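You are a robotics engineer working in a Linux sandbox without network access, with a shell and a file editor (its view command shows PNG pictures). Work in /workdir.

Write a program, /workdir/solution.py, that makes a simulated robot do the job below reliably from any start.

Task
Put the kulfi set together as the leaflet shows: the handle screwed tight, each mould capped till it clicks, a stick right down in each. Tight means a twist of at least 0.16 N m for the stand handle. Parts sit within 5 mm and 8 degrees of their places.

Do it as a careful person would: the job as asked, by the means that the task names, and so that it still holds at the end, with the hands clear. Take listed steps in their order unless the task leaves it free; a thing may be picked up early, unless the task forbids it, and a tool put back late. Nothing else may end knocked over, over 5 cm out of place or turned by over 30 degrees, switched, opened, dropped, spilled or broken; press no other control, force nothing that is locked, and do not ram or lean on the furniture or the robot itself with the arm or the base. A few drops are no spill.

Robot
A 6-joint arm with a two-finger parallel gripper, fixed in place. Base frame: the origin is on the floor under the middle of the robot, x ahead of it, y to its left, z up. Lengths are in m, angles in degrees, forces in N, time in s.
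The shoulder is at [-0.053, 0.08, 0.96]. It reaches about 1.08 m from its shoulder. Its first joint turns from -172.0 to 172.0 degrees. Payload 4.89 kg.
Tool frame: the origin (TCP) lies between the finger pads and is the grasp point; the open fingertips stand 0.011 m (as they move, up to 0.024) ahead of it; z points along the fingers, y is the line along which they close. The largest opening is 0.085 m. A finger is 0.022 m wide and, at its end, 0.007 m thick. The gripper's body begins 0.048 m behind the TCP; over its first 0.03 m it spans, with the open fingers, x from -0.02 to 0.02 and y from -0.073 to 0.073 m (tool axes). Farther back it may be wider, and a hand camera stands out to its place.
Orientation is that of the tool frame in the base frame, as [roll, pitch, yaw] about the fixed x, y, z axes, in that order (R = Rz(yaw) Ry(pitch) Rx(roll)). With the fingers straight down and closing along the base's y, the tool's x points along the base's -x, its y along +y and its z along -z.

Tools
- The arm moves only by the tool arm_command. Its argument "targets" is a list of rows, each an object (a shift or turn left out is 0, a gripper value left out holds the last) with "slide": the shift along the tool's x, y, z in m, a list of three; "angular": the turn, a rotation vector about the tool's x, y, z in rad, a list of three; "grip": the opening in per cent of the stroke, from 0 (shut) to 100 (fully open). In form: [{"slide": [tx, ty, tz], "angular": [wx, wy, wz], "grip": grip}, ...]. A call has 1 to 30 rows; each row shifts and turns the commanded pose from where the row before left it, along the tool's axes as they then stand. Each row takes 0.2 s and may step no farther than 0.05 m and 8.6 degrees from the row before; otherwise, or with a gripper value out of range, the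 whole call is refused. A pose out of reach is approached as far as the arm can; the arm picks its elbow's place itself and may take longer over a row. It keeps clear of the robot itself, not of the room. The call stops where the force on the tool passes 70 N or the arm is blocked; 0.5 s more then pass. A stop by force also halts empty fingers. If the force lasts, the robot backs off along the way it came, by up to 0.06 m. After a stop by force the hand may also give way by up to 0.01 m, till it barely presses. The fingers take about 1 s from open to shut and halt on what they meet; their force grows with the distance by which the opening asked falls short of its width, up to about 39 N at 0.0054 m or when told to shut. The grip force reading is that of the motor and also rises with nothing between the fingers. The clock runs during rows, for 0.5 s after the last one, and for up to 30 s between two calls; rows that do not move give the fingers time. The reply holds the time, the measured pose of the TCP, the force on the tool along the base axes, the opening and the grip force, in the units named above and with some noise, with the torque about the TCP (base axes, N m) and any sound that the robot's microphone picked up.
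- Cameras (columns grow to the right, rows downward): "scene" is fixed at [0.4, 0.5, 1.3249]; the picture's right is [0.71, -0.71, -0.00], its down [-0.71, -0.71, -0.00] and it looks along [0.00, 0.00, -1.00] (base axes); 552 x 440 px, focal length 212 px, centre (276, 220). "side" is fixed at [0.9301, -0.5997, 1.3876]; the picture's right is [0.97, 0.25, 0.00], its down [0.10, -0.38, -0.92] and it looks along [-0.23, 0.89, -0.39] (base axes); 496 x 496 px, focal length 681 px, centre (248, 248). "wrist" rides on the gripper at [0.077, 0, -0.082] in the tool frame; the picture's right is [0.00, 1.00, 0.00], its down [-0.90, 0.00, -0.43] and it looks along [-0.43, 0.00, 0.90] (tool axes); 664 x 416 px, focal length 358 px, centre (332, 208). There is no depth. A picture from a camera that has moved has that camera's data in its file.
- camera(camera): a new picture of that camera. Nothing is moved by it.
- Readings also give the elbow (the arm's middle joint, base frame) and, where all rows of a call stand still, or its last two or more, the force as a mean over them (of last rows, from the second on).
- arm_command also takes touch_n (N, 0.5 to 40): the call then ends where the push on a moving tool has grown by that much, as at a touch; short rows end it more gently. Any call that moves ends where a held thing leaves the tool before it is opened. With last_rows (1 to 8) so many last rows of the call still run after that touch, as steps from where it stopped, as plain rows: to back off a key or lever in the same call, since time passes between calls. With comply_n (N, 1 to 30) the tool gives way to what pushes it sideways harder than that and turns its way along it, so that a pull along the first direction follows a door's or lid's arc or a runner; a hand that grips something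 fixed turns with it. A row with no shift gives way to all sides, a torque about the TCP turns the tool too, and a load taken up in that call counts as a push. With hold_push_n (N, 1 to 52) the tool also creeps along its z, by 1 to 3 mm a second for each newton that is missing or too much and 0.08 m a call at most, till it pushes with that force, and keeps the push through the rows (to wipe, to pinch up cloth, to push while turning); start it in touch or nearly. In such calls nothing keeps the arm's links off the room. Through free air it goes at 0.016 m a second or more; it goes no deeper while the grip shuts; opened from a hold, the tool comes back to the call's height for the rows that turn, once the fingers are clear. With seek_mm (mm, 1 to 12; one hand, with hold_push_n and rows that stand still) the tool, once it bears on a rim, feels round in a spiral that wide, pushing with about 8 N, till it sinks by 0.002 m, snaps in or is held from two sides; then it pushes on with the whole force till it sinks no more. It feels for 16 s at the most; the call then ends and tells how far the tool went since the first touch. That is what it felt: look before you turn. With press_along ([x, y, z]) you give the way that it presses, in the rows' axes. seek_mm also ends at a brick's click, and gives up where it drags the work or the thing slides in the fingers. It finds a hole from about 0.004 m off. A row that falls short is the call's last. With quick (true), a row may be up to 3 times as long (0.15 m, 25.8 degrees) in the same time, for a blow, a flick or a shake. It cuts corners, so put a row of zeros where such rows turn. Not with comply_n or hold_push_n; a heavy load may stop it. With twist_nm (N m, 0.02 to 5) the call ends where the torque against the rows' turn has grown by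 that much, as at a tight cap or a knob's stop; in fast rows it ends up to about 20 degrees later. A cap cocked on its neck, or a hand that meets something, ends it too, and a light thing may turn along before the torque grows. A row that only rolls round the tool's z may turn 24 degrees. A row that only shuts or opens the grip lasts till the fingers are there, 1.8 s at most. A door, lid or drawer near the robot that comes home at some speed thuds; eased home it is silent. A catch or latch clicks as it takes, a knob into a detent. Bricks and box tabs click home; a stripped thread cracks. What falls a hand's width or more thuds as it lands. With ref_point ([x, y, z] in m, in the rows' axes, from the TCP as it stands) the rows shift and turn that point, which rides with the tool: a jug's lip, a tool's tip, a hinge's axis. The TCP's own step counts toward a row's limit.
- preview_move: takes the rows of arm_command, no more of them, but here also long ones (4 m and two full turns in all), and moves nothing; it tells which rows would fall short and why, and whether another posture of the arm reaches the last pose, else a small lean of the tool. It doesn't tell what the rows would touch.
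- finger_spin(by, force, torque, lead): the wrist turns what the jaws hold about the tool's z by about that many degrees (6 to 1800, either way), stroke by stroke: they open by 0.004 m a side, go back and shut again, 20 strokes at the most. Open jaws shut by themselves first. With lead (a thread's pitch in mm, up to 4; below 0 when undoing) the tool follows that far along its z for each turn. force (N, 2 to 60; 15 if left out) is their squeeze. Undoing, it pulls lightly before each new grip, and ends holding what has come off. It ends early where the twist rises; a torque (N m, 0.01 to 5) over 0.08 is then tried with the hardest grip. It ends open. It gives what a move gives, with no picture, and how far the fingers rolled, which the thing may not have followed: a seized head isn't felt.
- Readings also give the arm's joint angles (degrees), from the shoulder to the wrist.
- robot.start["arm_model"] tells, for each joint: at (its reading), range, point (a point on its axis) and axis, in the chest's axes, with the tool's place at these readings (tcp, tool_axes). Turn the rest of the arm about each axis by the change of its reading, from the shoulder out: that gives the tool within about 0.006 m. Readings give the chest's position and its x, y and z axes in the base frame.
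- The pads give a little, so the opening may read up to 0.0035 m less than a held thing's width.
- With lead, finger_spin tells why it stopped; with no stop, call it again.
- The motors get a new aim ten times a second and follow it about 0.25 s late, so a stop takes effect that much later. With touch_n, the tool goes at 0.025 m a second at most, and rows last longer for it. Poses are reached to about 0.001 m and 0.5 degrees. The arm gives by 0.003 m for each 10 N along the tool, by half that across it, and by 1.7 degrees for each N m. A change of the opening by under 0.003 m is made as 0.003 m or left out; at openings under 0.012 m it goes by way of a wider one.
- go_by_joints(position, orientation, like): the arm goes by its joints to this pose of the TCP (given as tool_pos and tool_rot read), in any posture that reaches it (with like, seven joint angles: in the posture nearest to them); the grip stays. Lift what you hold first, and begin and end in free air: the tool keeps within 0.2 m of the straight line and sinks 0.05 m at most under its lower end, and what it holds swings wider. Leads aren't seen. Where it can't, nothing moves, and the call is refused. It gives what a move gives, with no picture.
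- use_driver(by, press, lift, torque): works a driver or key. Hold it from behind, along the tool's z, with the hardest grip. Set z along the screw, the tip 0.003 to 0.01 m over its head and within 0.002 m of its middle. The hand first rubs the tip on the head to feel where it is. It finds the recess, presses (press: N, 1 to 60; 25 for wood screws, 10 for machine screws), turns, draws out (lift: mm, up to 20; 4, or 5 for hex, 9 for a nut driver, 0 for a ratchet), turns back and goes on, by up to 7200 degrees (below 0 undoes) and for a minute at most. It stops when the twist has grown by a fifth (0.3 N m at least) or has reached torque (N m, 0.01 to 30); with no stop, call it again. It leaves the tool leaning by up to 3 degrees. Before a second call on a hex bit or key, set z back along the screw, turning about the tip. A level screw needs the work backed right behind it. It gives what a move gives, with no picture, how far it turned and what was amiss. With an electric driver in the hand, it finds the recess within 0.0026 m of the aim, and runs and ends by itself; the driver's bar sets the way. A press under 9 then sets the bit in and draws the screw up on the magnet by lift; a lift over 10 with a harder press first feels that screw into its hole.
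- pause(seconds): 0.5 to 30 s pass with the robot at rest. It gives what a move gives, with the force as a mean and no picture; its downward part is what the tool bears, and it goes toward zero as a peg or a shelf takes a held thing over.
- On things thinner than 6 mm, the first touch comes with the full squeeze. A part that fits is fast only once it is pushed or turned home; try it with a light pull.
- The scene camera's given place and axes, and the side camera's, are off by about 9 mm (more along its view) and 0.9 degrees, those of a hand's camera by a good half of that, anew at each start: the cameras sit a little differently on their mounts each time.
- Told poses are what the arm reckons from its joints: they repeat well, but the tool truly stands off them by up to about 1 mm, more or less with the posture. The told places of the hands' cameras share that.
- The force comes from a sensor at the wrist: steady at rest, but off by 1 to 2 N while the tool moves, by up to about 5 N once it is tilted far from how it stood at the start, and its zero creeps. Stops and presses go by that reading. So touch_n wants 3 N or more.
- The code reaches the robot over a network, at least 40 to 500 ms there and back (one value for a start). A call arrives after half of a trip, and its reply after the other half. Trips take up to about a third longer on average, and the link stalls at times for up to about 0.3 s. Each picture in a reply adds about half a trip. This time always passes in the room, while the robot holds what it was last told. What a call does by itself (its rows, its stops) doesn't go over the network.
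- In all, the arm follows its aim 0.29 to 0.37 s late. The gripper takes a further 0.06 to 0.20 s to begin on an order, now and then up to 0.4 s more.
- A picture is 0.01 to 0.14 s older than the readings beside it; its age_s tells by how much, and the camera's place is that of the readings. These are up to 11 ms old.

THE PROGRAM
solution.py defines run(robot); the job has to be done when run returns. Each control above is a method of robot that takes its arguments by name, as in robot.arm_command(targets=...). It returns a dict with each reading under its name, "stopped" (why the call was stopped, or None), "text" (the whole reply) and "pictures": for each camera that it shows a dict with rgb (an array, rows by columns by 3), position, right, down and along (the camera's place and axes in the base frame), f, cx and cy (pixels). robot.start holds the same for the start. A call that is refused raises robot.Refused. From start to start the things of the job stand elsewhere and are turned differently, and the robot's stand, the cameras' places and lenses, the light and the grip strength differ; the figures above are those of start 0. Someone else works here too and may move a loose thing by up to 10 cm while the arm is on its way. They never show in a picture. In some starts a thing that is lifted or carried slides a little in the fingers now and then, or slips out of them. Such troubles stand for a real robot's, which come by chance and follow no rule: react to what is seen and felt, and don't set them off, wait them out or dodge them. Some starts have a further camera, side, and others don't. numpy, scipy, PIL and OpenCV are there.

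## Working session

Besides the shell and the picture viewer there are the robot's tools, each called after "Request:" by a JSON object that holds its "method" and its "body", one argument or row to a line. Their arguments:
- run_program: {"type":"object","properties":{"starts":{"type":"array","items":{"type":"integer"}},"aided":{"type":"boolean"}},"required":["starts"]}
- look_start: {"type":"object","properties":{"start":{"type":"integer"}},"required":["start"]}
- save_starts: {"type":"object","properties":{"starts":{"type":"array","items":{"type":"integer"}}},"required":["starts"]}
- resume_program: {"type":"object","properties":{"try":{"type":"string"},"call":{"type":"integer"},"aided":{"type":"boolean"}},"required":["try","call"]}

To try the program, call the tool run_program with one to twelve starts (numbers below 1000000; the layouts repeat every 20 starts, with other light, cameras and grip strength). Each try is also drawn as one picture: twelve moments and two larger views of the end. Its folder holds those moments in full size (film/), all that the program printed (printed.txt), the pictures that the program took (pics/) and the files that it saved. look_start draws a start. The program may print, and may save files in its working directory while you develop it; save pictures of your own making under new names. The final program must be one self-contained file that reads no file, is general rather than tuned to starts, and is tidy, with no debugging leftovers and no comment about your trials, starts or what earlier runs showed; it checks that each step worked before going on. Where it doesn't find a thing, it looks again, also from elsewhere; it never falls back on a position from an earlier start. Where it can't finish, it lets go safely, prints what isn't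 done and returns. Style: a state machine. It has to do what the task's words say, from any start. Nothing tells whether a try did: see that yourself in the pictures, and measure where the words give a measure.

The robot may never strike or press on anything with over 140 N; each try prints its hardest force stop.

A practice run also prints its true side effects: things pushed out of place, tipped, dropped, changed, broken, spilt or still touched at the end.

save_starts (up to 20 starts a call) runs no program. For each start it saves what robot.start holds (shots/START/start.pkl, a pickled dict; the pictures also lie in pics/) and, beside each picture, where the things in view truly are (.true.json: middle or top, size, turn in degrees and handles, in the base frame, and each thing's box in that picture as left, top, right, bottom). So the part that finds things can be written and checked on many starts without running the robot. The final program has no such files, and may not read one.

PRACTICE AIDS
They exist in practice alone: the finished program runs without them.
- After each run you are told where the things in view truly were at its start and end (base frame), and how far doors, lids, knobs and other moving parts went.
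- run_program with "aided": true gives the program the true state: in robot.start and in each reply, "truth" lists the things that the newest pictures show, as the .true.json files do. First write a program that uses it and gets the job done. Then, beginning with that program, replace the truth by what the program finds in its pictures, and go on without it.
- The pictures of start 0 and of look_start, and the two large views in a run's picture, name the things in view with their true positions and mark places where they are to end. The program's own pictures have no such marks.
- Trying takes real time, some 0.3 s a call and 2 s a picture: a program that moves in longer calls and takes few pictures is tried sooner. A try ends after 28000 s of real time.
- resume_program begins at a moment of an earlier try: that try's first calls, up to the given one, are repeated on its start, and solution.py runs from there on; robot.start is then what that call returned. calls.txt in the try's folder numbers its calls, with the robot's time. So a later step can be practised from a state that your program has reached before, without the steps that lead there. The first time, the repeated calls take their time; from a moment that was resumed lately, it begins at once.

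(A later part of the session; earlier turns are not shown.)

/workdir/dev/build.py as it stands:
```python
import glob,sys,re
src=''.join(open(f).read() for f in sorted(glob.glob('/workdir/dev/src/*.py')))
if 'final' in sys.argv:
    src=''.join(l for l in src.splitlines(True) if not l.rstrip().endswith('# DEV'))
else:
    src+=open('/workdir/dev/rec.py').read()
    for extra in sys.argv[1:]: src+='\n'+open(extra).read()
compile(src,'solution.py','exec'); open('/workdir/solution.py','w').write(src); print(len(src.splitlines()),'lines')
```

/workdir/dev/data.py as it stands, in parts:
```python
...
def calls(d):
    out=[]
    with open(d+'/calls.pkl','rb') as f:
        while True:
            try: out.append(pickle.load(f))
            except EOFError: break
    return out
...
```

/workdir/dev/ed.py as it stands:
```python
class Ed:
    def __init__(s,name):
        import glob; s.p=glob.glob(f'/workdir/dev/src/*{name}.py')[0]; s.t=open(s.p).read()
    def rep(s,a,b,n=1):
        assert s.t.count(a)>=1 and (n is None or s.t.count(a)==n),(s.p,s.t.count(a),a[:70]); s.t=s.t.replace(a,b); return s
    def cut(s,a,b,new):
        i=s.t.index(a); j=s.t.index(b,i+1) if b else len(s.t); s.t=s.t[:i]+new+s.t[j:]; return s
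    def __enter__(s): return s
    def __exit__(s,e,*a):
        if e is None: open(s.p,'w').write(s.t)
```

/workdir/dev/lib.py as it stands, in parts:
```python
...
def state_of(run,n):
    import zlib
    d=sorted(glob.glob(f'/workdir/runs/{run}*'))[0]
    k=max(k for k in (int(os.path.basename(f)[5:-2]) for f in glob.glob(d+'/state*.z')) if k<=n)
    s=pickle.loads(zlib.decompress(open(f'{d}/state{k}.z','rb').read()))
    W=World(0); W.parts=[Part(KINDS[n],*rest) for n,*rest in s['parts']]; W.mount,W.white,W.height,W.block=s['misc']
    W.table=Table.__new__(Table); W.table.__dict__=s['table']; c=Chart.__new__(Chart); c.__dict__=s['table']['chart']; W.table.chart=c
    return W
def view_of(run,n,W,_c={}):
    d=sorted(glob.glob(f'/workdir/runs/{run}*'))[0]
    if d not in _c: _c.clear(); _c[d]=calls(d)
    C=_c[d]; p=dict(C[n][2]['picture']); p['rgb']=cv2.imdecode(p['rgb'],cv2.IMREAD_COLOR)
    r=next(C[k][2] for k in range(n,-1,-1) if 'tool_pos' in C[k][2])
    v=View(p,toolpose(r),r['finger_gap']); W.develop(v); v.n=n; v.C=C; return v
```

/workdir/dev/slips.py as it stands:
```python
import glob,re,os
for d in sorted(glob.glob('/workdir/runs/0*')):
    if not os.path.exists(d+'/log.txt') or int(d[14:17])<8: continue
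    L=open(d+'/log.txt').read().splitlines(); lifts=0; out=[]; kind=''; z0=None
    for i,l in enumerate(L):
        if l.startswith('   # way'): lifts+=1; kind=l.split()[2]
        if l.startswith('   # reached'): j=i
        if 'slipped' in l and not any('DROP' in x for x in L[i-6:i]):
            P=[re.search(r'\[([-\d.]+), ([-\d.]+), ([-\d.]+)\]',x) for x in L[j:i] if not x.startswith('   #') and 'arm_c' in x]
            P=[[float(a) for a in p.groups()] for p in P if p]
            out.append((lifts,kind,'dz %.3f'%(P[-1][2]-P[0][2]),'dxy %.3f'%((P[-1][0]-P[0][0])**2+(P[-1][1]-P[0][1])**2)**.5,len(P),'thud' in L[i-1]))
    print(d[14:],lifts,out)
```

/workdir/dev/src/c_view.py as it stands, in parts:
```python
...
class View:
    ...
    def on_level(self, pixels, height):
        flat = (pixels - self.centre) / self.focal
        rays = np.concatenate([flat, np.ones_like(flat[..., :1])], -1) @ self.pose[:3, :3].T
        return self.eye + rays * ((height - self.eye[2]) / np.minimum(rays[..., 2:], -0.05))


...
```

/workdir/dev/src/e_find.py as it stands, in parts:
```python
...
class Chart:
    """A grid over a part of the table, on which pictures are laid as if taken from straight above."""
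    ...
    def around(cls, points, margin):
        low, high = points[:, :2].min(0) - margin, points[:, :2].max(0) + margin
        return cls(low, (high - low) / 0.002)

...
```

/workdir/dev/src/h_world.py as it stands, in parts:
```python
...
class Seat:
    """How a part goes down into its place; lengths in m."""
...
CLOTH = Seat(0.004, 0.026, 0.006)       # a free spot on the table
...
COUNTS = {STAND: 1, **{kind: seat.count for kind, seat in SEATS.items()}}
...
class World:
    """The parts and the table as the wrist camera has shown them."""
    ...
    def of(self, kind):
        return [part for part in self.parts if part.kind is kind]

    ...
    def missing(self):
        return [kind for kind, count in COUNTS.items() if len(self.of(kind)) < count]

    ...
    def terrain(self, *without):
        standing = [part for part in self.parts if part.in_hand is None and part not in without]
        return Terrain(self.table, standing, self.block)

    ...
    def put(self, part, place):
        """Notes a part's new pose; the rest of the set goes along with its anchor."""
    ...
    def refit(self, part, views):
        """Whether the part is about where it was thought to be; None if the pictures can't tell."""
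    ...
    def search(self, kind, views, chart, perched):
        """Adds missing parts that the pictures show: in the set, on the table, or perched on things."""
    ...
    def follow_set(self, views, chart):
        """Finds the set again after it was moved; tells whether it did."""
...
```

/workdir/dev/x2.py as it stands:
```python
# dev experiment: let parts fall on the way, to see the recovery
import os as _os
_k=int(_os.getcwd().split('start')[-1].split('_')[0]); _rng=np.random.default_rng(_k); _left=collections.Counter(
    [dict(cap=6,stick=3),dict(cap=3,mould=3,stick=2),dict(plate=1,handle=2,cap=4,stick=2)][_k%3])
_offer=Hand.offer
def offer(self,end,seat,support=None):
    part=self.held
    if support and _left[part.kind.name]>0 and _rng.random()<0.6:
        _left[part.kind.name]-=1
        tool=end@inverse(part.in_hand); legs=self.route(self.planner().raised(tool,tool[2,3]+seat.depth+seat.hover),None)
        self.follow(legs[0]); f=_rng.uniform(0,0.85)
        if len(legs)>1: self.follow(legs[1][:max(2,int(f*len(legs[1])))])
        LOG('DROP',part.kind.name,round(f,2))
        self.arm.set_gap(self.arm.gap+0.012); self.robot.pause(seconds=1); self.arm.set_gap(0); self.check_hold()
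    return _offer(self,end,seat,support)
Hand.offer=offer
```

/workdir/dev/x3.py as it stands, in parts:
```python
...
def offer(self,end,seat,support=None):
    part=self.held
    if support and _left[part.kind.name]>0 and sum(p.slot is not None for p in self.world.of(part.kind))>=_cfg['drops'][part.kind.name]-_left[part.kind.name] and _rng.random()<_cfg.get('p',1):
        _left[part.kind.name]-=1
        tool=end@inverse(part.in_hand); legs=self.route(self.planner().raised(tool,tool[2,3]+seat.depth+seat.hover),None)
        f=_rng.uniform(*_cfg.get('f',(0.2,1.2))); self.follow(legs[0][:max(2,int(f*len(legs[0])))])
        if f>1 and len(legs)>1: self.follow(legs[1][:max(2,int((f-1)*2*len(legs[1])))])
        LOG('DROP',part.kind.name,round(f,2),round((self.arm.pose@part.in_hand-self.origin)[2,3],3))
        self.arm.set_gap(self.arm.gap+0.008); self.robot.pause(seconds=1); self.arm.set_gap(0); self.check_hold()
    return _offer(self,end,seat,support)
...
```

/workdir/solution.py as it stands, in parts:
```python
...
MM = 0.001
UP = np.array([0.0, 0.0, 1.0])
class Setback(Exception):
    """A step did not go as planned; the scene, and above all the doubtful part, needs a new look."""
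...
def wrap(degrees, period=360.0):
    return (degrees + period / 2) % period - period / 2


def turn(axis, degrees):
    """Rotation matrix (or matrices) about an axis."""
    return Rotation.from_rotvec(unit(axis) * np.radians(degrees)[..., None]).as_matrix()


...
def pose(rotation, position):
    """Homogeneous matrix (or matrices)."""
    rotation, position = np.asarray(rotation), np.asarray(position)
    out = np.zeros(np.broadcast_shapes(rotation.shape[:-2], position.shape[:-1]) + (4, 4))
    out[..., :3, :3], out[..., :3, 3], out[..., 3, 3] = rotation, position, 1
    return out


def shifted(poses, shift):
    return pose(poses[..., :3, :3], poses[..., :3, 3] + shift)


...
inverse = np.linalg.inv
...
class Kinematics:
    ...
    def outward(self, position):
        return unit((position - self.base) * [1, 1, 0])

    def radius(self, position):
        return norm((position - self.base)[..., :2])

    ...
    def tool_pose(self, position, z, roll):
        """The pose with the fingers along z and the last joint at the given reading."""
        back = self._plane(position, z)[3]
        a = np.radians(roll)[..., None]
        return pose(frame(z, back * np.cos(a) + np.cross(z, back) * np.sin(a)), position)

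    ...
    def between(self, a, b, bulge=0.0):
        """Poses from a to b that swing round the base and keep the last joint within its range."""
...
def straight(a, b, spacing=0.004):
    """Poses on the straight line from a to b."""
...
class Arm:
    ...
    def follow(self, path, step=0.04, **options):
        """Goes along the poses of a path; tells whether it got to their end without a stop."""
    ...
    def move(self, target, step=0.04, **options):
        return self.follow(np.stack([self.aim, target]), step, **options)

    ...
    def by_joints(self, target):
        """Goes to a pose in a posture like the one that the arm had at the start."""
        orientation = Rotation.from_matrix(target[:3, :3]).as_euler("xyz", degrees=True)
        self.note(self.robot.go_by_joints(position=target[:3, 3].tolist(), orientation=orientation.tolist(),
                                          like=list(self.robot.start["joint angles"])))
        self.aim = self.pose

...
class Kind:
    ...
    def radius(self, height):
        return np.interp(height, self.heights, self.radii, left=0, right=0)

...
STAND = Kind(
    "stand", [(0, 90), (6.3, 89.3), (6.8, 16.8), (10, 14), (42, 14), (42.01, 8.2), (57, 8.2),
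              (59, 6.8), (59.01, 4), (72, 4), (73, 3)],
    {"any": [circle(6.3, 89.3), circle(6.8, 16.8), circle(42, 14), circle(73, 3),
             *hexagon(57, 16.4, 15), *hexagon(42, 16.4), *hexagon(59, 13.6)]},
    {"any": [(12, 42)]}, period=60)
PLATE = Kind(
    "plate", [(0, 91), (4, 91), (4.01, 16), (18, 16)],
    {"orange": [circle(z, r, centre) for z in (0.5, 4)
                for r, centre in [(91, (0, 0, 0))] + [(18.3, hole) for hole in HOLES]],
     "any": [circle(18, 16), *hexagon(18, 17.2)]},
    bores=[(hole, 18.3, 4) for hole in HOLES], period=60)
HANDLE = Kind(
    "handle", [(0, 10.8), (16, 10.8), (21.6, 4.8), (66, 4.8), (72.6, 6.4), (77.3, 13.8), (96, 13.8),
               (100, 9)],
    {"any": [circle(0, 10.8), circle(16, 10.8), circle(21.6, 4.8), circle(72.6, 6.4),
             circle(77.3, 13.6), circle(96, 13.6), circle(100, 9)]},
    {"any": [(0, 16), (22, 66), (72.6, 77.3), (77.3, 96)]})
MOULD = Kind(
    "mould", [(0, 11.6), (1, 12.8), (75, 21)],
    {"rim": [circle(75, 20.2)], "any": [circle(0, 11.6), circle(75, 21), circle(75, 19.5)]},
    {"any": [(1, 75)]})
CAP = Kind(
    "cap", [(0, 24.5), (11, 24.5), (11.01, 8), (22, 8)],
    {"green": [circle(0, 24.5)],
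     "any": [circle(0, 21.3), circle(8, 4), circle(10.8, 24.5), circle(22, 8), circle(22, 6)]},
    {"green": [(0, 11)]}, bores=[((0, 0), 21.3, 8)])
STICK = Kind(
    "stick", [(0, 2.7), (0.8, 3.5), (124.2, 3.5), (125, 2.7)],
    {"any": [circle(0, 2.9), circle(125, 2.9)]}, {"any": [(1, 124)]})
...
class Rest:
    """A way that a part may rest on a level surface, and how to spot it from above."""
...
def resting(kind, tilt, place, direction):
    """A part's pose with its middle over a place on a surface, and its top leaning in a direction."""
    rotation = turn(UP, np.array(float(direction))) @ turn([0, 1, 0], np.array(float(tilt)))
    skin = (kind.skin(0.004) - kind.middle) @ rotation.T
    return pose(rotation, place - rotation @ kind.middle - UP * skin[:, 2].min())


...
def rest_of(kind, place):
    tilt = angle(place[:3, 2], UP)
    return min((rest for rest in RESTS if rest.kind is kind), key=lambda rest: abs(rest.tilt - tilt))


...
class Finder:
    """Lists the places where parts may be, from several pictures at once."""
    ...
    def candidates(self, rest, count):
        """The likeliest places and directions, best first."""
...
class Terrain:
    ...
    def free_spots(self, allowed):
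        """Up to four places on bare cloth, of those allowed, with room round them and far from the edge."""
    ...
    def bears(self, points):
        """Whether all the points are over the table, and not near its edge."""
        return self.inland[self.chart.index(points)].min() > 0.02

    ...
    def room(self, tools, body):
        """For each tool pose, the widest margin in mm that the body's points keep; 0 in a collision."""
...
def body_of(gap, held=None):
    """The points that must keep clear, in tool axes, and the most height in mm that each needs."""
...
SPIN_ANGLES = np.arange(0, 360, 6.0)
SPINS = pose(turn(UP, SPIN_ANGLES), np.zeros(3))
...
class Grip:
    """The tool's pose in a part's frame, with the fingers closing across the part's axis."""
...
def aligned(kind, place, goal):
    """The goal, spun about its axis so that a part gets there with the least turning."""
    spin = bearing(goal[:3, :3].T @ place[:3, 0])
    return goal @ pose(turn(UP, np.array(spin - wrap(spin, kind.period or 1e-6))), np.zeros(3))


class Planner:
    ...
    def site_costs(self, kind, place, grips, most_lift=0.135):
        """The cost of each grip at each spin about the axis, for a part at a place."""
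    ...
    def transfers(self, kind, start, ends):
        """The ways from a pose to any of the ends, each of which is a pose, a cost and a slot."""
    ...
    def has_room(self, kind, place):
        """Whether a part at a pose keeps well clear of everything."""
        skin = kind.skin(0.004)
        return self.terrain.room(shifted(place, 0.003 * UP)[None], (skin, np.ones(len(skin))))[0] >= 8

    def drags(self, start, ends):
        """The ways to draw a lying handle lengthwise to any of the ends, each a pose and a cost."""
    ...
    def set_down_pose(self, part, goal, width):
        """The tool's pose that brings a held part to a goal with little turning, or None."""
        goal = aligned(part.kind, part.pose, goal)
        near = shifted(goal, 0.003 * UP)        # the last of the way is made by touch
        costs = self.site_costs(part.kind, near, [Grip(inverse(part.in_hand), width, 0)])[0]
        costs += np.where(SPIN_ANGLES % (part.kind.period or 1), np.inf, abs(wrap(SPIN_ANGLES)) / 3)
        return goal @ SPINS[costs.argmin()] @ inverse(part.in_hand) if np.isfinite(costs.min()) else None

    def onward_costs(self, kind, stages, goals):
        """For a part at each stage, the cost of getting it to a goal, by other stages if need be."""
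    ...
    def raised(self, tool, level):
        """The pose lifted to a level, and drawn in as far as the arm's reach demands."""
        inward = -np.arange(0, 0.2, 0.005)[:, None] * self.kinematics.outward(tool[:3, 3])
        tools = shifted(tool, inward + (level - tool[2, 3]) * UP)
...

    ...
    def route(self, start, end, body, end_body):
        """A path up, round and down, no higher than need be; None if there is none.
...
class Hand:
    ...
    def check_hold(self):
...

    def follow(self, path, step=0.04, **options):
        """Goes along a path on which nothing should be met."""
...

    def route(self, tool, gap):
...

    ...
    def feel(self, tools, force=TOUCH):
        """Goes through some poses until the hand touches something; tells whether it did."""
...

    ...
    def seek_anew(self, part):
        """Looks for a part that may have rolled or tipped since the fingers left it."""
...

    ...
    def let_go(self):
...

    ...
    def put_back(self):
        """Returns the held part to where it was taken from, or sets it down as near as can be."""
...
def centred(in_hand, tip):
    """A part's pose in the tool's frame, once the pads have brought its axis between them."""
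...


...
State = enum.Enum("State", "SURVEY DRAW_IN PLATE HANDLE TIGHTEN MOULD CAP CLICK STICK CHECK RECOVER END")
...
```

```bash
cd /workdir/dev; grep -c "# home" ../runs/02[789]*/log.txt ../runs/03[0-2]*/log.txt | grep -v ":0"; cat > e60.py <<'EOF'
from ed import Ed
with Ed('e_find') as e:
    e.rep('''    Rest(STICK, 90, (4,), None, "bamboo", (3, 2, 3, 0, 3, 4), 0.4),
''','''    Rest(STICK, 90, (4,), None, "bamboo", (3, 2, 3, 0, 3, 4), 0.4),
    Rest(STICK, 70, (24,), None, "bamboo", (5, 3, 5, 0, 8, 4), 0.48),
''')
with Ed('g_plan') as e:
    e.rep('''BACK_OFF = 0.045    # the straight run to and from a grasp
''','''BACK_OFF = 0.045    # the straight run to and from a grasp
STAGES = {          # tilts at which a part is set down for a new grip; a leaning cap falls upright
    PLATE: (0,), HANDLE: (0, 88), MOULD: (0, 84), CAP: (0, 44, 146), STICK: (90,)}
''')
    e.cut('    def has_room(self','    def drags(self','''    def stages(self, kind, tilts):
        """Poses of a part at these tilts on free spots of the table, well clear of everything."""
        spots = self.terrain.free_spots(lambda at: abs(self.kinematics.radius(at) - 0.71) < 0.14)
        stages = [resting(kind, tilt, spot, direction) for spot in spots for tilt in tilts
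                  for direction in range(0, 360, 45 if tilt else 360)]
        skin = kind.skin(0.004)
        return [stage for stage in stages
                if self.terrain.room(shifted(stage, 0.003 * UP)[None], (skin, np.ones(len(skin))))[0] >= 8]

''')
    e.cut('    def set_down_pose(self','    def onward_costs(self','''    def set_down_pose(self, part, goal, width, drop):
        """The tool's pose that brings a held part to a goal with little turning, or None.

        Where the fingers would touch first, the part may end above the goal by as much as the drop.
        """
        grip = Grip(inverse(part.in_hand), width, 0)
        turning = np.where(SPIN_ANGLES % (part.kind.period or 1), np.inf, abs(wrap(SPIN_ANGLES)) / 3)
        for rise in np.arange(0, drop + MM, 0.003):
            end = shifted(aligned(part.kind, part.pose, goal), rise * UP)
            near = shifted(end, 0.003 * UP)     # the last of the way is made by touch
            costs = self.site_costs(part.kind, near, [grip])[0] + turning
            if np.isfinite(costs.min()):
                return end @ SPINS[costs.argmin()] @ grip.tool
        return None

    def refuges(self, part, width, drop):
        """Tool poses for leaving a held part on the table: first those at rest and far from the edge."""
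        for tilts in (STAGES[part.kind], (60,), (30,), (0,)):
            for stage in sorted(self.stages(part.kind, tilts), key=self.terrain.exposure):
                tool = self.set_down_pose(part, stage, width, drop)
                if tool is not None:
                    yield tool

''')
with Ed('h_world') as e:
    e.rep('''    count: int = 1
''','''    count: int = 1
    drop: float = 0.0       # how high over its seat it may be let go, if the fingers touch first
''')
    e.rep('''CLOTH = Seat(0.004, 0.026, 0.006)       # a free spot on the table
ORIGIN = Seat(0.035, 0.020, 0.012)      # where a part was taken from, be it a rack or a hole
''','''CLOTH = Seat(0.004, 0.026, 0.006, drop=0.018)       # a free spot on the table
ORIGIN = Seat(0.035, 0.020, 0.012, drop=0.006)      # where a part was taken from, be it a rack or a hole
''')
    e.rep('''        self.block = np.zeros((0, 3))
''','''        self.block = np.zeros((0, 3))
        self.astray = False     # whether the set has been moved and not yet found again
''')
    e.cut('    def follow_set(self','        for part in list(self.parts):','''    def follow_set(self, views, chart):
        """Finds the set again after it was moved, or else the bare stand; tells whether it did."""
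        anchor = self.anchor
        rest = rest_of(anchor.kind, anchor.pose)
        before = anchor.pose
        for place, _ in Finder(views, chart, [before[2, 3]]).candidates(rest, 3):
            self.put(anchor, pose(before[:3, :3], place + before[2, 3] * UP))
            if self.refit(anchor, views):
                return True
            self.put(anchor, before)
        known, self.parts = self.parts, [part for part in self.parts if part.slot is None]
        self.search(STAND, views, chart, False)
        if self.anchor:
            return True
        self.parts = known
        return False

    def update(self, views, chart, doubtful=None):
        """Refits what is known, forgets what is gone, and looks for what is missing."""
        seen = self.anchor and self.refit(self.anchor, views)
        if seen or seen is False or self.astray:
            self.astray = not seen and not self.follow_set(views, chart)
        if self.astray:
            return
''')
with Ed('i_hand') as e:
    e.cut('    def route(self','        if legs is None:\n            raise','''    def route(self, start, end, gap=None):
        if self.world.table is None:
            return [self.kinematics.between(start, end)]
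        body = body_of(self.arm.gap, self.held)
        return self.planner().route(start, end, body, body if gap is None else body_of(gap))

    def home(self):
        """A pose high over the table's near side, from which any other can be reached."""
        place = (self.kinematics.base + 0.55 * self.kinematics.outward(self.arm.aim[:3, 3])) * [1, 1, 0]
        return self.kinematics.tool_pose(place + (self.world.height + 0.33) * UP, -UP, np.array(0.0))

    def go_home(self):
        here, home = self.arm.aim, self.home()
        if self.world.table and here[2, 3] < home[2, 3]:
            self.arm.follow(straight(here, self.planner().raised(here, home[2, 3])), 0.02)
            self.check_hold()
        self.arm.by_joints(home)
        self.check_hold()

    def go(self, tool, gap=None):
        """Takes the hand to a pose through free air, to arrive with the given opening."""
        legs = self.route(self.arm.aim, tool, gap)
        if legs is None and self.route(self.home(), tool, gap):
            LOG("home")  # DEV
            self.go_home()
            legs = self.route(self.arm.aim, tool, gap)
''')
    e.rep('set_down_pose(part, goal, self.arm.gap)','set_down_pose(part, goal, self.arm.gap, seat.drop)')
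    e.cut('    def put_back(self','\n\ndef centred(','''    def put_back(self):
        """Returns the held part to where it was taken from, or else sets it aside."""
        self.arm.move(shifted(self.arm.aim, 0.01 * UP), 0.01)
        try:
            self.offer(self.origin, ORIGIN)
            self.let_go()
        except Setback as _trouble:  # DEV
            LOG("not put back", _trouble)  # DEV
            if self.held:  # DEV
                self.set_aside()  # DEV
        except Setback:
            if self.held:
                self.set_aside()

    def set_aside(self):
        """Leaves the held part on a free spot if it can; it is only let go over the table, in touch."""
        part, planner = self.held, self.planner()
        for tool in planner.refuges(part, self.arm.gap, CLOTH.drop):
            above = planner.raised(tool, tool[2, 3] + 0.04)
            if self.route(self.arm.aim, above):
                self.go(above)
                break
        if not (planner.terrain.bears(self.arm.aim[None, :3, 3])
                and self.feel([shifted(self.arm.aim, -0.3 * UP)])):
            raise Setback(f"no place to leave the {part.kind.name} was found")
        LOG("set aside", part.kind.name, self.arm.pose[:3, 3])  # DEV
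        self.let_go()
        self.seek_anew(part)
''')
with Ed('j_job') as e:
    e.cut('STAGES = {','PATIENCE =','')
    e.rep('''        if not self.world.anchor:
            return State.SURVEY''','''        if not self.world.anchor or self.world.astray:
            return State.SURVEY''')
    e.rep('''        if stand and stand.kind is STAND:''','''        if stand and stand.kind is STAND and not self.world.astray:''')
    e.cut('        spots = planner.terrain.free_spots','        drawn = [','''        stages = planner.stages(kind, STAGES[kind])
''')
    e.rep('''        ways = list(planner.transfers(kind, part.pose, ends))
        if min(map(self.doubt, ways), default=np.inf) > 7:
''','''        starts = [part.pose]
        if kind is STICK and rest_of(kind, part.pose).lying:        # either end may be its top
            starts.append(part.pose @ pose(turn([0, 1, 0], np.array(180.0)), kind.length * UP))
        part.pose, ways = min(((start, list(planner.transfers(kind, start, ends))) for start in starts),
                              key=lambda option: self.least_doubt(option[1]))
        if self.least_doubt(ways) > 7:
''')
    e.rep('''    def detours(self''','''    def least_doubt(self, ways):
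        return min(map(self.doubt, ways), default=np.inf)

    def detours(self''')
EOF
python e60.py && python build.py final && python -m pyflakes ../solution.py 2>&1 | head; cp final_v1.py ../solution.py; sed -i 's/self.route(self.planner()/self.route(self.arm.aim,self.planner()/' x2.py x3.py; grep -n "    def update" -A22 src/h_world.py; cat t12.py | head -40
```

```text
../runs/030_start408/log.txt:1
../runs/032_start428/log.txt:1
2051 lines
python3.13: No module named pyflakes
209:    def update(self, views, chart, doubtful=None):
210-        """Refits what is known, forgets what is gone, and looks for what is missing."""
211-        seen = self.anchor and self.refit(self.anchor, views)
212-        if seen or seen is False or self.astray:
213-            self.astray = not seen and not self.follow_set(views, chart)
214-        if self.astray:
215-            return
216-        for part in list(self.parts):
217-            in_view = part.slot is None and sum(part.shown(view) for view in views) > 1.7
218-            if (in_view or part is doubtful) and self.refit(part, views) is False:
219-                self.parts.remove(part)
220-        self.hunches = []
221-        for perched in (False, True):
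222-            for kind in self.missing():
223-                self.search(kind, views, chart, perched)
224-        sticks = [part.middle for part in self.loose(STICK) if part.pose[2, 2] > 0.9]
225-        if len(sticks) == COUNTS[STICK]:
226-            self.block = stick_block(np.array(sticks), self.height)
227-
228-    def explain_table(self):
229-        """The known parts account for the hidden cloth round them."""
230-        for part in self.parts:
231-            self.table.clear_round(part, 0.02 if part.kind is STAND else 0.055)
from lib import *
np.set_printoptions(suppress=True,linewidth=250,precision=3)
import builtins
verbose=len(sys.argv)>2
builtins.LOG=(lambda *a:print('   ',*a)) if verbose else (lambda *a:None)
for s in eval(sys.argv[1]):
    V,h,T,M,st=load(s); kin=Kinematics(st); vs=[v for v in V if v.tag.startswith('survey')]
    t=time.time(); W=World(h); chart=Chart.around(np.array([v.on_level(v.centre,h) for v in vs]),0.3)
    W.update(vs,chart); t1=time.time()-t; W.chart_table(vs,chart,kin.base)
    out=[]
    for k in COUNTS:
        L=T[NAMES[k.name]]
        out.append(f"{k.name} {len(W.of(k))} "+','.join(f"{min(norm(p.middle-t["centre"]) for t in L)*1000:.0f}" for p in W.of(k) if k is not CAP))
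    print(s,chart.size,f"{t1:.0f}s {time.time()-t-t1:.0f}s",' | '.join(out),flush=True)
    pickle.dump(([(p.kind.name,p.pose,p.slot) for p in W.parts],W.table.__dict__|{'chart':chart.__dict__},W.block,h),open(f'/workdir/v/w{s}.pkl','wb'))
```

```bash
cd /workdir/dev; cat > e61.py <<'EOF'
from ed import Ed
with Ed('h_world') as e:
    e.cut('        seen = self.anchor and self.refit','        if self.astray:\n            return','''        if self.anchor:
            seen = self.refit(self.anchor, views)
            moved = seen is False or (self.astray and not seen)
            self.astray = moved and not self.follow_set(views, chart)
''')
EOF
python e61.py; nproc; cat > t54.py <<'EOF'
"false sticks in the first survey"
from lib import *
run=sys.argv[1]; d=glob.glob(f'/workdir/runs/{run}*')[0]
W=state_of(run,60); C=calls(d); ns=[n for n,c in enumerate(C) if c[0]=='camera'][:18]
V=[view_of(run,n,W) for n in ns]; chart=Chart.around(np.array([v.on_level(v.centre,W.height) for v in V]),0.28)
W.parts=[p for p in W.parts if p.kind is not STICK]; out=[]
builtins.LOG=lambda *a: out.append(a) if a[0]=='search' else None
t=time.time(); W.search(STICK,V,chart,False); t=time.time()-t
print(run,'%.0fs'%t,[(float(m),a) for m,a,_ in out[-1][3]],end=' ')
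COUNTS[STICK]=7; W.search(STICK,V,chart,True); print('^',[(float(m),a) for m,a,_ in out[-1][3]])
EOF
ls ../runs | grep -E "^0(27|28|29|30)" | xargs -P 4 -n 1 python t54.py
```

```text
2
027_start403 12s [(0.17, 0), (0.17, 0), (0.17, 0), (0.15, 0), (0.11, 0), (0.1, 0)] ^ []
027_start407 15s [(0.2, 0), (0.19, 0), (0.18, 0), (0.17, 0), (0.13, 0), (0.12, 0)] ^ []
027_start409 13s [(0.16, 0), (0.11, 0), (0.11, 0), (0.1, 0), (0.08, 0), (0.03, 1)] ^ []
027_start401 14s [(0.2, 0), (0.2, 0), (0.19, 0), (0.18, 0), (0.18, 0), (0.17, 0)] ^ []
028_start410 15s [(0.22, 0), (0.21, 0), (0.17, 0), (0.12, 0), (0.12, 0), (0.1, 1)] ^ []
027_start414 15s [(0.22, 0), (0.22, 0), (0.15, 0), (0.13, 0), (0.13, 0), (0.11, 0)] ^ []
028_start411 15s [(0.2, 0), (0.15, 0), (0.14, 0), (0.11, 0), (0.1, 0), (0.08, 0)] ^ []
028_start412 16s [(0.2, 0), (0.18, 0), (0.14, 0), (0.1, 0), (0.09, 0), (0.08, 0)] ^ []
029_start400 16s [(0.21, 0), (0.18, 0), (0.17, 0), (0.15, 0), (0.13, 0), (0.1, 0)] ^ []
028_start416 16s [(0.15, 1), (0.13, 0), (0.13, 0), (0.12, 0), (0.1, 0), (0.09, 1)] ^ []
028_start415 18s [(0.14, 0), (0.14, 0), (0.14, 0), (0.13, 0), (0.1, 0), (0.08, 0)] ^ []
029_start402 13s [(0.2, 0), (0.18, 0), (0.16, 0), (0.15, 0), (0.12, 0), (0.12, 0)] ^ []
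029_start404 14s [(0.24, 0), (0.22, 0), (0.17, 0), (0.17, 0), (0.15, 0), (0.13, 0)] ^ []
029_start406 13s [(0.15, 0), (0.13, 0), (0.13, 0), (0.13, 1), (0.13, 0), (0.12, 0)] ^ []
029_start405 18s [(0.23, 0), (0.21, 0), (0.17, 0), (0.15, 0), (0.12, 0), (0.1, 1)] ^ []
030_start408 16s [(0.23, 0), (0.19, 0), (0.17, 0), (0.16, 0), (0.15, 0), (0.12, 0)] ^ []
030_start413 15s [(0.17, 0), (0.16, 1), (0.15, 0), (0.15, 0), (0.13, 0), (0.13, 0)] ^ []
030_start417 15s [(0.17, 0), (0.15, 0), (0.14, 0), (0.12, 0), (0.12, 1), (0.1, 0)] ^ []
030_start418 11s [(0.2, 0), (0.19, 0), (0.16, 0), (0.16, 0), (0.13, 0), (0.12, 0)] ^ []
030_start419 12s [(0.24, 0), (0.23, 0), (0.18, 0), (0.18, 0), (0.16, 0), (0.15, 0)] ^ []
```

```bash
cd /workdir/dev; sed -i '/^_put=Hand.put_back/,/^Hand.put_back=put_back/d' x6.py; cat x6.py resume.txt; python build.py x6.py
```

```text
# dev experiment: resume a try with the saved state of a like one, in RECOVER
import os as _os
_cp=Recorder.checkpoint
def checkpoint(s,job,state):
    first=s._n==0
    state=_cp(s,job,state)
    if first:
        job.arm.aim=job.arm.pose; job.arm.grip=0.0
        W=job.world; job.doubtful=min(W.loose(STICK),key=lambda p:norm(p.middle[:2]-[0.195,0.753])); W.parts.remove(job.doubtful); job.doubtful=None
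        return State.RECOVER
    return state
Recorder.checkpoint=checkpoint
_next=Job.next_state
def next_state(self):
    return State.END if sum(p.slot is not None for p in self.world.of(STICK))>=3 else _next(self)
Job.next_state=next_state
PATIENCE=4
{52343:'/workdir/runs/035_start52343/state362.z'}
2133 lines
```

Request:
{"method": "resume_program", "body": {
  "try": "034_start52343",
  "call": 361
}}

```text
start 52343: the program ran to its end; ended at 749 s after 30 calls; force stops 0; side effects: none; picture: runs/039_start52343/film.png
truly, at the start (base frame, m): kulfi stand middle [0.416, 0.702, 0.796], turned -163.0 degrees; mould plate middle [0.049, 0.947, 0.783], turned 25.0 degrees; kulfi mould middle [0.644, 0.408, 0.805], turned -102.0 degrees; bamboo stick middle [0.17, 0.781, 0.83], turned -48.0 degrees; kulfi mould middle [0.666, 0.472, 0.805], turned -41.0 degrees; bamboo stick middle [0.199, 0.808, 0.83], turned -48.0 degrees; kulfi mould middle [0.715, 0.54, 0.805], turned 2.0 degrees; bamboo stick middle [0.229, 0.834, 0.83], turned -48.0 degrees; kulfi mould middle [0.676, 0.326, 0.805], turned 9.0 degrees; bamboo stick middle [0.195, 0.753, 0.83], turned -48.0 degrees; kulfi mould middle [0.776, 0.363, 0.776], turned 57.0 degrees; bamboo stick middle [0.225, 0.779, 0.83], turned -48.0 degrees; kulfi mould middle [0.769, 0.478, 0.805], turned -41.0 degrees; bamboo stick middle [0.254, 0.806, 0.83], turned -48.0 degrees; stand handle middle [0.315, 0.904, 0.778], turned -49.0 degrees; mould cap middle [0.507, 0.515, 0.779], turned -41.0 degrees
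truly, at the end (base frame, m): kulfi stand middle [0.416, 0.702, 0.796], turned -163.0 degrees; mould plate middle [0.416, 0.702, 0.811], turned -44.0 degrees; kulfi mould middle [0.369, 0.747, 0.804], turned -129.0 degrees; bamboo stick middle [0.17, 0.781, 0.83], turned -48.0 degrees; kulfi mould middle [0.43, 0.766, 0.804], turned -37.0 degrees; bamboo stick middle [0.199, 0.808, 0.83], turned -48.0 degrees; kulfi mould middle [0.478, 0.72, 0.804], turned 127.0 degrees; bamboo stick middle [0.229, 0.834, 0.83], turned -48.0 degrees; kulfi mould middle [0.352, 0.684, 0.804], turned 44.0 degrees; bamboo stick middle [0.368, 0.746, 0.833], turned -161.0 degrees; kulfi mould middle [0.401, 0.637, 0.804], turned -172.0 degrees; bamboo stick middle [0.478, 0.719, 0.833], turned -57.0 degrees; kulfi mould middle [0.463, 0.657, 0.804], turned -49.0 degrees; bamboo stick middle [0.43, 0.765, 0.833], turned -58.0 degrees; stand handle middle [0.416, 0.702, 0.87], turned -41.0 degrees; mould cap middle [0.369, 0.747, 0.845], turned -7.0 degrees
Not done: stick, check
```

```bash
cd /workdir/runs/$(ls /workdir/runs | tail -1); pwd; grep -v "camera $" log.txt | cut -c1-210 | head -130
```

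```text
/workdir/runs/039_start52343
   # STATE RECOVER
1 arm_command 3  [0.3791, 0.7144, 0.9639] j6 -71.8 F [-0.5, 0.6, 0.6] Mz 0.01 g 0.0 32.8 t 694.7  
3 arm_command 10  [0.353, 0.713, 0.9634] j6 0.3 F [-0.3, 0.9, 0.0] Mz 0.02 g 0.0 33.2 t 697.9  
4 arm_command 2  [0.3529, 0.7131, 0.9632] j6 0.2 F [-0.4, 0.8, 0.5] Mz 0.01 g 0.0 33.0 t 699.0  
6 arm_command 10  [0.3435, 0.7366, 0.9629] j6 71.4 F [-0.4, 0.0, 0.1] Mz 0.0 g 0.0 32.9 t 702.2  
   # refit plate 0 3 0.4849353065754019 [0.441 0.166 0.212] [-0.07  -0.008 -2.281]
   # refit stick 0 3 0.0696356328526945 [-0.349  0.959 -0.285] [-0.015  0.009  0.   ]
   # refit stick 3 3 None [-0.49 -1.23 -0.  ] [ 0.005 -0.009  0.   ]
   # refit stick 4 3 0.12867680654379327 [-0.474  0.572  1.031] [-0.014 -0.015 -0.   ]
   # refit stick 5 3 0.11754236414195514 [ 0.568 -1.165 -0.073] [0.009 0.001 0.   ]
   # search stick 1 [(0.2, 65, array([0.288, 0.728, 0.791])), (0.03, 90, array([0.296, 0.723, 0.776]))]
   # STATE STICK
8 arm_command 3  [0.2925, 0.7278, 0.9171] j6 59.9 F [-0.5, 0.5, 0.4] Mz 0.0 g 0.0 33.6 t 706.5  
10 arm_command 17  [0.2866, 0.7312, 0.9166] j6 -59.6 F [-0.6, 0.2, 0.7] Mz 0.0 g 0.0 33.3 t 711.1  
   # refit stick None 2 0.7106987013202059 [-0.617  0.507 -1.952] [ 0.331 -1.386 -0.151]
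   # way stick [0.287 0.728 0.791] cost 4.0089851495557305 slot 3 width 0.007 pitch 65.0 tilts [1.7424727293082587, 65.0]
12 arm_command 20  [0.3114, 0.7164, 0.917] j6 85.7 F [-0.8, 0.8, 0.1] Mz 0.03 g 0.0 32.6 t 716.9  
13 arm_command 1  [0.3113, 0.7165, 0.917] j6 85.7 F [-0.7, 0.8, 0.0] Mz 0.03 g 0.016 0.1 t 718.2  
14 arm_command 3  [0.3115, 0.7167, 0.8789] j6 85.7 F [-0.7, 0.4, 0.3] Mz 0.05 g 0.016 0.1 t 719.6  
   # refit stick None 1 0.7052470928179351 [ 1.013 -0.742 -0.092] [-0.205 -0.09   0.101]
16 arm_command 11 {'touch_n': 4} [0.314, 0.7154, 0.8336] j6 85.4 F [-0.6, 0.7, 0.7] Mz 0.0 g 0.016 0.0 t 722.8  
   # reached stick [-0.06  -0.452  0.048]
   # refit stick None 1 0.6865895594460204 [-0.796  0.246 -0.01 ] [ 0.009  0.017 -0.003]
18 arm_command 3 {'touch_n': 3} [0.314, 0.7153, 0.8277] j6 85.4 F [-0.5, 0.6, 0.2] Mz 0.03 g 0.016 0.1 t 724.5  
19 arm_command 1  [0.314, 0.7153, 0.8276] j6 85.4 F [-0.5, 0.7, 0.5] Mz 0.02 g 0.0068 40.4 t 726.1  
20 arm_command 4  [0.3138, 0.716, 0.8678] j6 85.5 F [-0.8, 0.7, -0.1] Mz -0.02 g 0.0068 40.0 t 727.6  
21 arm_command 5  [0.3136, 0.7157, 1.0035] j6 85.5 F [-0.5, 0.5, 0.1] Mz -0.01 g 0.0068 40.2 t 729.5  
22 arm_command 15  [0.3586, 0.7299, 1.0034] j6 0.3 F [-0.2, -1.4, 3.4] Mz 0.08 g 0.0068 40.4 t 733.2  
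   # held stick [0.663 0.684 0.681 0.679] [-0.491 -0.012  0.836] [ 0.049 -0.202 -0.016]
   # refit cap 3 1 None [0. 0. 0.] [0. 0. 0.]
   # offer [0. 0. 0.]
24 arm_command 2  [0.3586, 0.7297, 0.9699] j6 0.3 F [-0.4, -1.7, 3.5] Mz 0.07 g 0.0068 40.0 t 734.9  
25 arm_command 21 {'touch_n': 5.0} [0.3588, 0.7291, 0.8771] j6 0.3 F [-0.3, -1.4, 4.6] Mz 0.07 g 0.0068 40.2 t 739.7 stopped in row 21: the force on the tool changed by as much as was asked; the commanded pose 
   # lowered stick 5.0 True [-0.238 -0.631 -1.198]
26 arm_command 1  [0.3587, 0.729, 0.877] j6 0.3 F [-0.6, -1.6, 3.2] Mz 0.06 g 0.0167 0.0 t 740.8  
27 arm_command 4  [0.3367, 0.6948, 0.8958] j6 0.3 F [-0.3, -1.3, 3.0] Mz 0.04 g 0.0167 0.0 t 742.4  
   # refit stick 3 1 0.6408892277337016 [ 0.163 -0.104 -0.482] [-0.007  0.005  0.   ]
29 arm_command 11  [0.3366, 0.694, 1.0922] j6 0.3 F [-0.7, -1.6, 2.7] Mz 0.02 g 0.0167 0.1 t 745.8  
30 go_by_joint 0 {'position': [0.26361456552954315, 0.5109218224975475, 1.0920775830618203], 'orientation': [-180.0, 0.0, -125.82894696364768], 'like': [9.6, -10.5, 0.0, 103.9, 93.5, 90.0, 9.6]} [0.264, 0.5107,
```

```bash
cd /workdir/dev; python slips.py | grep -v "\[\]" | tail -22; cat > x7.py <<'EOF'
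# dev experiment: the first part of each kind is "not seen" in the hand, so that it has to be set aside
import os as _os
_cfg=eval(open('/workdir/dev/drops.txt').read())
_left=collections.Counter(_cfg['blind']); _held=World.refit_held; _bad=[None]
def refit_held(self,part,view):
    if _bad[0] is part: raise Setback('forced')
    if _left[part.kind.name]>0 and sum(p.slot is not None for p in self.of(part.kind))>=_cfg.get('after',0)*(COUNTS[part.kind]>1):
        _left[part.kind.name]-=1; _bad[0]=part; raise Setback('forced')
    return _held(self,part,view)
World.refit_held=refit_held
EOF
echo "dict(blind=dict(plate=1,handle=1,mould=1,cap=1,stick=1),after=2)" > drops.txt; mv resume.txt resume.txt.bak; python build.py x7.py
```

```text
015_start134 27 [(23, 'stick', 'dz 0.018', 'dxy 0.000', 2, False), (24, 'stick', 'dz 0.018', 'dxy 0.001', 2, False), (25, 'stick', 'dz 0.019', 'dxy 0.000', 2, False), (26, 'stick', 'dz 0.019', 'dxy 0.000', 2, False), (27, 'stick', 'dz 0.019', 'dxy 0.000', 2, False)]
015_start148 25 [(12, 'cap', 'dz 0.124', 'dxy 0.000', 3, False), (17, 'cap', 'dz 0.134', 'dxy 0.173', 4, True)]
017_start163 21 [(1, 'plate', 'dz 0.020', 'dxy 0.000', 2, False)]
018_start170 23 [(1, 'plate', 'dz 0.099', 'dxy 0.000', 3, False), (11, 'cap', 'dz 0.020', 'dxy 0.000', 2, False), (17, 'stick', 'dz 0.127', 'dxy 0.001', 3, False)]
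018_start174 2 [(1, 'plate', 'dz 0.130', 'dxy 0.000', 3, True)]
018_start177 24 [(1, 'plate', 'dz 0.130', 'dxy 0.001', 3, False), (22, 'stick', 'dz 0.128', 'dxy 0.000', 3, False)]
020_start201 3 [(3, 'handle', 'dz 0.112', 'dxy 0.001', 3, True)]
021_start312 13 [(2, 'handle', 'dz 0.139', 'dxy 0.018', 3, False)]
025_start304 23 [(3, 'handle', 'dz 0.023', 'dxy 0.001', 2, False), (20, 'cap', 'dz 0.178', 'dxy 0.156', 4, True)]
027_start414 24 [(2, 'handle', 'dz 0.031', 'dxy 0.001', 2, False)]
029_start400 22 [(11, 'cap', 'dz 0.178', 'dxy 0.000', 3, True)]
029_start404 21 [(2, 'handle', 'dz 0.024', 'dxy 0.001', 2, False)]
029_start406 23 [(3, 'mould', 'dz 0.110', 'dxy 0.001', 3, False), (20, 'stick', 'dz 0.128', 'dxy 0.260', 4, True), (21, 'stick', 'dz 0.194', 'dxy 0.579', 5, True)]
2126 lines
```

Request:
{"method": "run_program", "body": {
  "starts": [502,507,511]
}}

```text
start 502: the program ran to its end; ended at 1560 s after 688 calls; force stops 0; side effects: none; picture: runs/040_start502/film.png
truly, at the start (base frame, m): kulfi stand middle [0.494, 0.773, 0.796], turned -140.0 degrees; mould plate middle [0.117, 0.976, 0.784], turned -178.0 degrees; kulfi mould middle [0.614, 0.416, 0.805], turned -115.0 degrees; bamboo stick middle [0.221, 0.808, 0.83], turned -47.0 degrees; kulfi mould middle [0.689, 0.489, 0.805], turned -46.0 degrees; bamboo stick middle [0.25, 0.835, 0.83], turned -47.0 degrees; kulfi mould middle [0.741, 0.54, 0.805], turned -46.0 degrees; bamboo stick middle [0.279, 0.862, 0.83], turned -47.0 degrees; kulfi mould middle [0.689, 0.386, 0.805], turned -46.0 degrees; bamboo stick middle [0.247, 0.78, 0.83], turned -47.0 degrees; kulfi mould middle [0.741, 0.436, 0.805], turned -46.0 degrees; bamboo stick middle [0.276, 0.807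, 0.83], turned -47.0 degrees; kulfi mould middle [0.833, 0.489, 0.805], turned -130.0 degrees; bamboo stick middle [0.305, 0.834, 0.83], turned -47.0 degrees; stand handle middle [0.374, 0.921, 0.778], turned 108.0 degrees; mould cap middle [0.499, 0.519, 0.778], turned 28.0 degrees
truly, at the end (base frame, m): kulfi stand middle [0.484, 0.752, 0.796], turned -139.0 degrees; mould plate middle [0.484, 0.753, 0.811], turned -139.0 degrees; kulfi mould middle [0.496, 0.688, 0.804], turned 142.0 degrees; bamboo stick middle [0.497, 0.688, 0.833], turned -64.0 degrees; kulfi mould middle [0.47, 0.817, 0.804], turned -52.0 degrees; bamboo stick middle [0.42, 0.773, 0.833], turned -75.0 degrees; kulfi mould middle [0.545, 0.733, 0.804], turned 39.0 degrees; bamboo stick middle [0.435, 0.71, 0.833], turned 24.0 degrees; kulfi mould middle [0.533, 0.796, 0.804], turned 1.0 degrees; bamboo stick middle [0.545, 0.732, 0.833], turned -43.0 degrees; kulfi mould middle [0.435, 0.71, 0.804], turned -17.0 degrees; bamboo stick middle [0.469, 0.816, 0.833], turned -46.0 degrees; kulfi mould middle [0.42, 0.773, 0.804], turned -115.0 degrees; bamboo stick middle [0.532, 0.795, 0.833], turned -71.0 degrees; stand handle middle [0.484, 0.752, 0.87], turned -17.0 degrees; mould cap middle [0.435, 0.71, 0.845], turned 77.0 degrees
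plate: forced
plate: the plate slipped out of the fingers
handle: forced
mould: forced
mould: the mould slipped out of the fingers
cap: forced
stick: forced
The kulfi set is put together.

start 507: the program ran to its end; ended at 1416 s after 729 calls; force stops 0; side effects: none; picture: runs/040_start507/film.png
truly, at the start (base frame, m): kulfi stand middle [0.347, 0.646, 0.796], turned -142.0 degrees; mould plate middle [0.061, 0.917, 0.787], turned 3.0 degrees; kulfi mould middle [0.525, 0.306, 0.805], turned -143.0 degrees; bamboo stick middle [0.132, 0.726, 0.83], turned -36.0 degrees; kulfi mould middle [0.571, 0.377, 0.805], turned -45.0 degrees; bamboo stick middle [0.156, 0.759, 0.83], turned -36.0 degrees; kulfi mould middle [0.652, 0.436, 0.805], turned -154.0 degrees; bamboo stick middle [0.179, 0.791, 0.83], turned -36.0 degrees; kulfi mould middle [0.574, 0.26, 0.805], turned 91.0 degrees; bamboo stick middle [0.163, 0.704, 0.83], turned -36.0 degrees; kulfi mould middle [0.632, 0.345, 0.805], turned 78.0 degrees; bamboo stick middle [0.187, 0.736, 0.83], turned -36.0 degrees; kulfi mould middle [0.723, 0.435, 0.777], turned -47.0 degrees; bamboo stick middle [0.21, 0.769, 0.83], turned -36.0 degrees; stand handle middle [0.191, 0.831, 0.781], turned 138.0 degrees; mould cap middle [0.37, 0.446, 0.777], turned 85.0 degrees
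truly, at the end (base frame, m): kulfi stand middle [0.347, 0.646, 0.796], turned -142.0 degrees; mould plate middle [0.347, 0.646, 0.811], turned 39.0 degrees; kulfi mould middle [0.286, 0.67, 0.804], turned -119.0 degrees; bamboo stick middle [0.358, 0.58, 0.833], turned -57.0 degrees; kulfi mould middle [0.398, 0.686, 0.804], turned 29.0 degrees; bamboo stick middle [0.406, 0.621, 0.833], turned -70.0 degrees; kulfi mould middle [0.337, 0.71, 0.804], turned -55.0 degrees; bamboo stick middle [0.286, 0.67, 0.833], turned -81.0 degrees; kulfi mould middle [0.296, 0.605, 0.804], turned 122.0 degrees; bamboo stick middle [0.296, 0.604, 0.834], turned -70.0 degrees; kulfi mould middle [0.358, 0.58, 0.804], turned 119.0 degrees; bamboo stick middle [0.336, 0.71, 0.833], turned -50.0 degrees; kulfi mould middle [0.407, 0.622, 0.804], turned 22.0 degrees; bamboo stick middle [0.398, 0.687, 0.833], turned -57.0 degrees; stand handle middle [0.347, 0.646, 0.87], turned -136.0 degrees; mould cap middle [0.398, 0.686, 0.845], turned 162.0 degrees
plate: forced
handle: forced
mould: forced
cap: forced
stick: forced
stick: no grip on the stick was found
stick: no grip on the stick was found
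stick: no grip on the stick was found
stick: no grip on the stick was found
stick: no grip on the stick was found
The kulfi set is put together.

start 511: the program ran to its end; ended at 1208 s after 632 calls; force stops 0; side effects: none; picture: runs/040_start511/film.png
truly, at the start (base frame, m): kulfi stand middle [0.52, 0.577, 0.796], turned 60.0 degrees; mould plate middle [0.228, 0.815, 0.787], turned -50.0 degrees; kulfi mould middle [0.669, 0.251, 0.805], turned -44.0 degrees; bamboo stick middle [0.234, 0.646, 0.83], turned -44.0 degrees; kulfi mould middle [0.728, 0.31, 0.805], turned 153.0 degrees; bamboo stick middle [0.261, 0.674, 0.83], turned -44.0 degrees; kulfi mould middle [0.768, 0.355, 0.805], turned -44.0 degrees; bamboo stick middle [0.289, 0.703, 0.83], turned -44.0 degrees; kulfi mould middle [0.722, 0.2, 0.805], turned -44.0 degrees; bamboo stick middle [0.261, 0.619, 0.83], turned -44.0 degrees; kulfi mould middle [0.772, 0.252, 0.805], turned -44.0 degrees; bamboo stick middle [0.289, 0.648, 0.83], turned -44.0 degrees; kulfi mould middle [0.895, 0.271, 0.776], turned 40.0 degrees; bamboo stick middle [0.316, 0.677, 0.83], turned -44.0 degrees; stand handle middle [0.343, 0.719, 0.781], turned -32.0 degrees; mould cap middle [0.562, 0.353, 0.779], turned -44.0 degrees
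truly, at the end (base frame, m): kulfi stand middle [0.525, 0.519, 0.796], turned 60.0 degrees; mould plate middle [0.525, 0.519, 0.811], turned 1.0 degrees; kulfi mould middle [0.491, 0.574, 0.804], turned 23.0 degrees; bamboo stick middle [0.492, 0.462, 0.833], turned -72.0 degrees; kulfi mould middle [0.557, 0.577, 0.804], turned 88.0 degrees; bamboo stick middle [0.46, 0.518, 0.833], turned -66.0 degrees; kulfi mould middle [0.59, 0.52, 0.804], turned -74.0 degrees; bamboo stick middle [0.492, 0.574, 0.833], turned -31.0 degrees; kulfi mould middle [0.493, 0.462, 0.804], turned -16.0 degrees; bamboo stick middle [0.558, 0.462, 0.833], turned -130.0 degrees; kulfi mould middle [0.558, 0.463, 0.804], turned 24.0 degrees; bamboo stick middle [0.589, 0.52, 0.833], turned -67.0 degrees; kulfi mould middle [0.459, 0.518, 0.804], turned 53.0 degrees; bamboo stick middle [0.556, 0.576, 0.833], turned -64.0 degrees; stand handle middle [0.525, 0.519, 0.87], turned -119.0 degrees; mould cap middle [0.558, 0.463, 0.845], turned -13.0 degrees
survey: the stand is not where it was
plate: forced
handle: forced
mould: forced
cap: forced
stick: forced
The kulfi set is put together.
```

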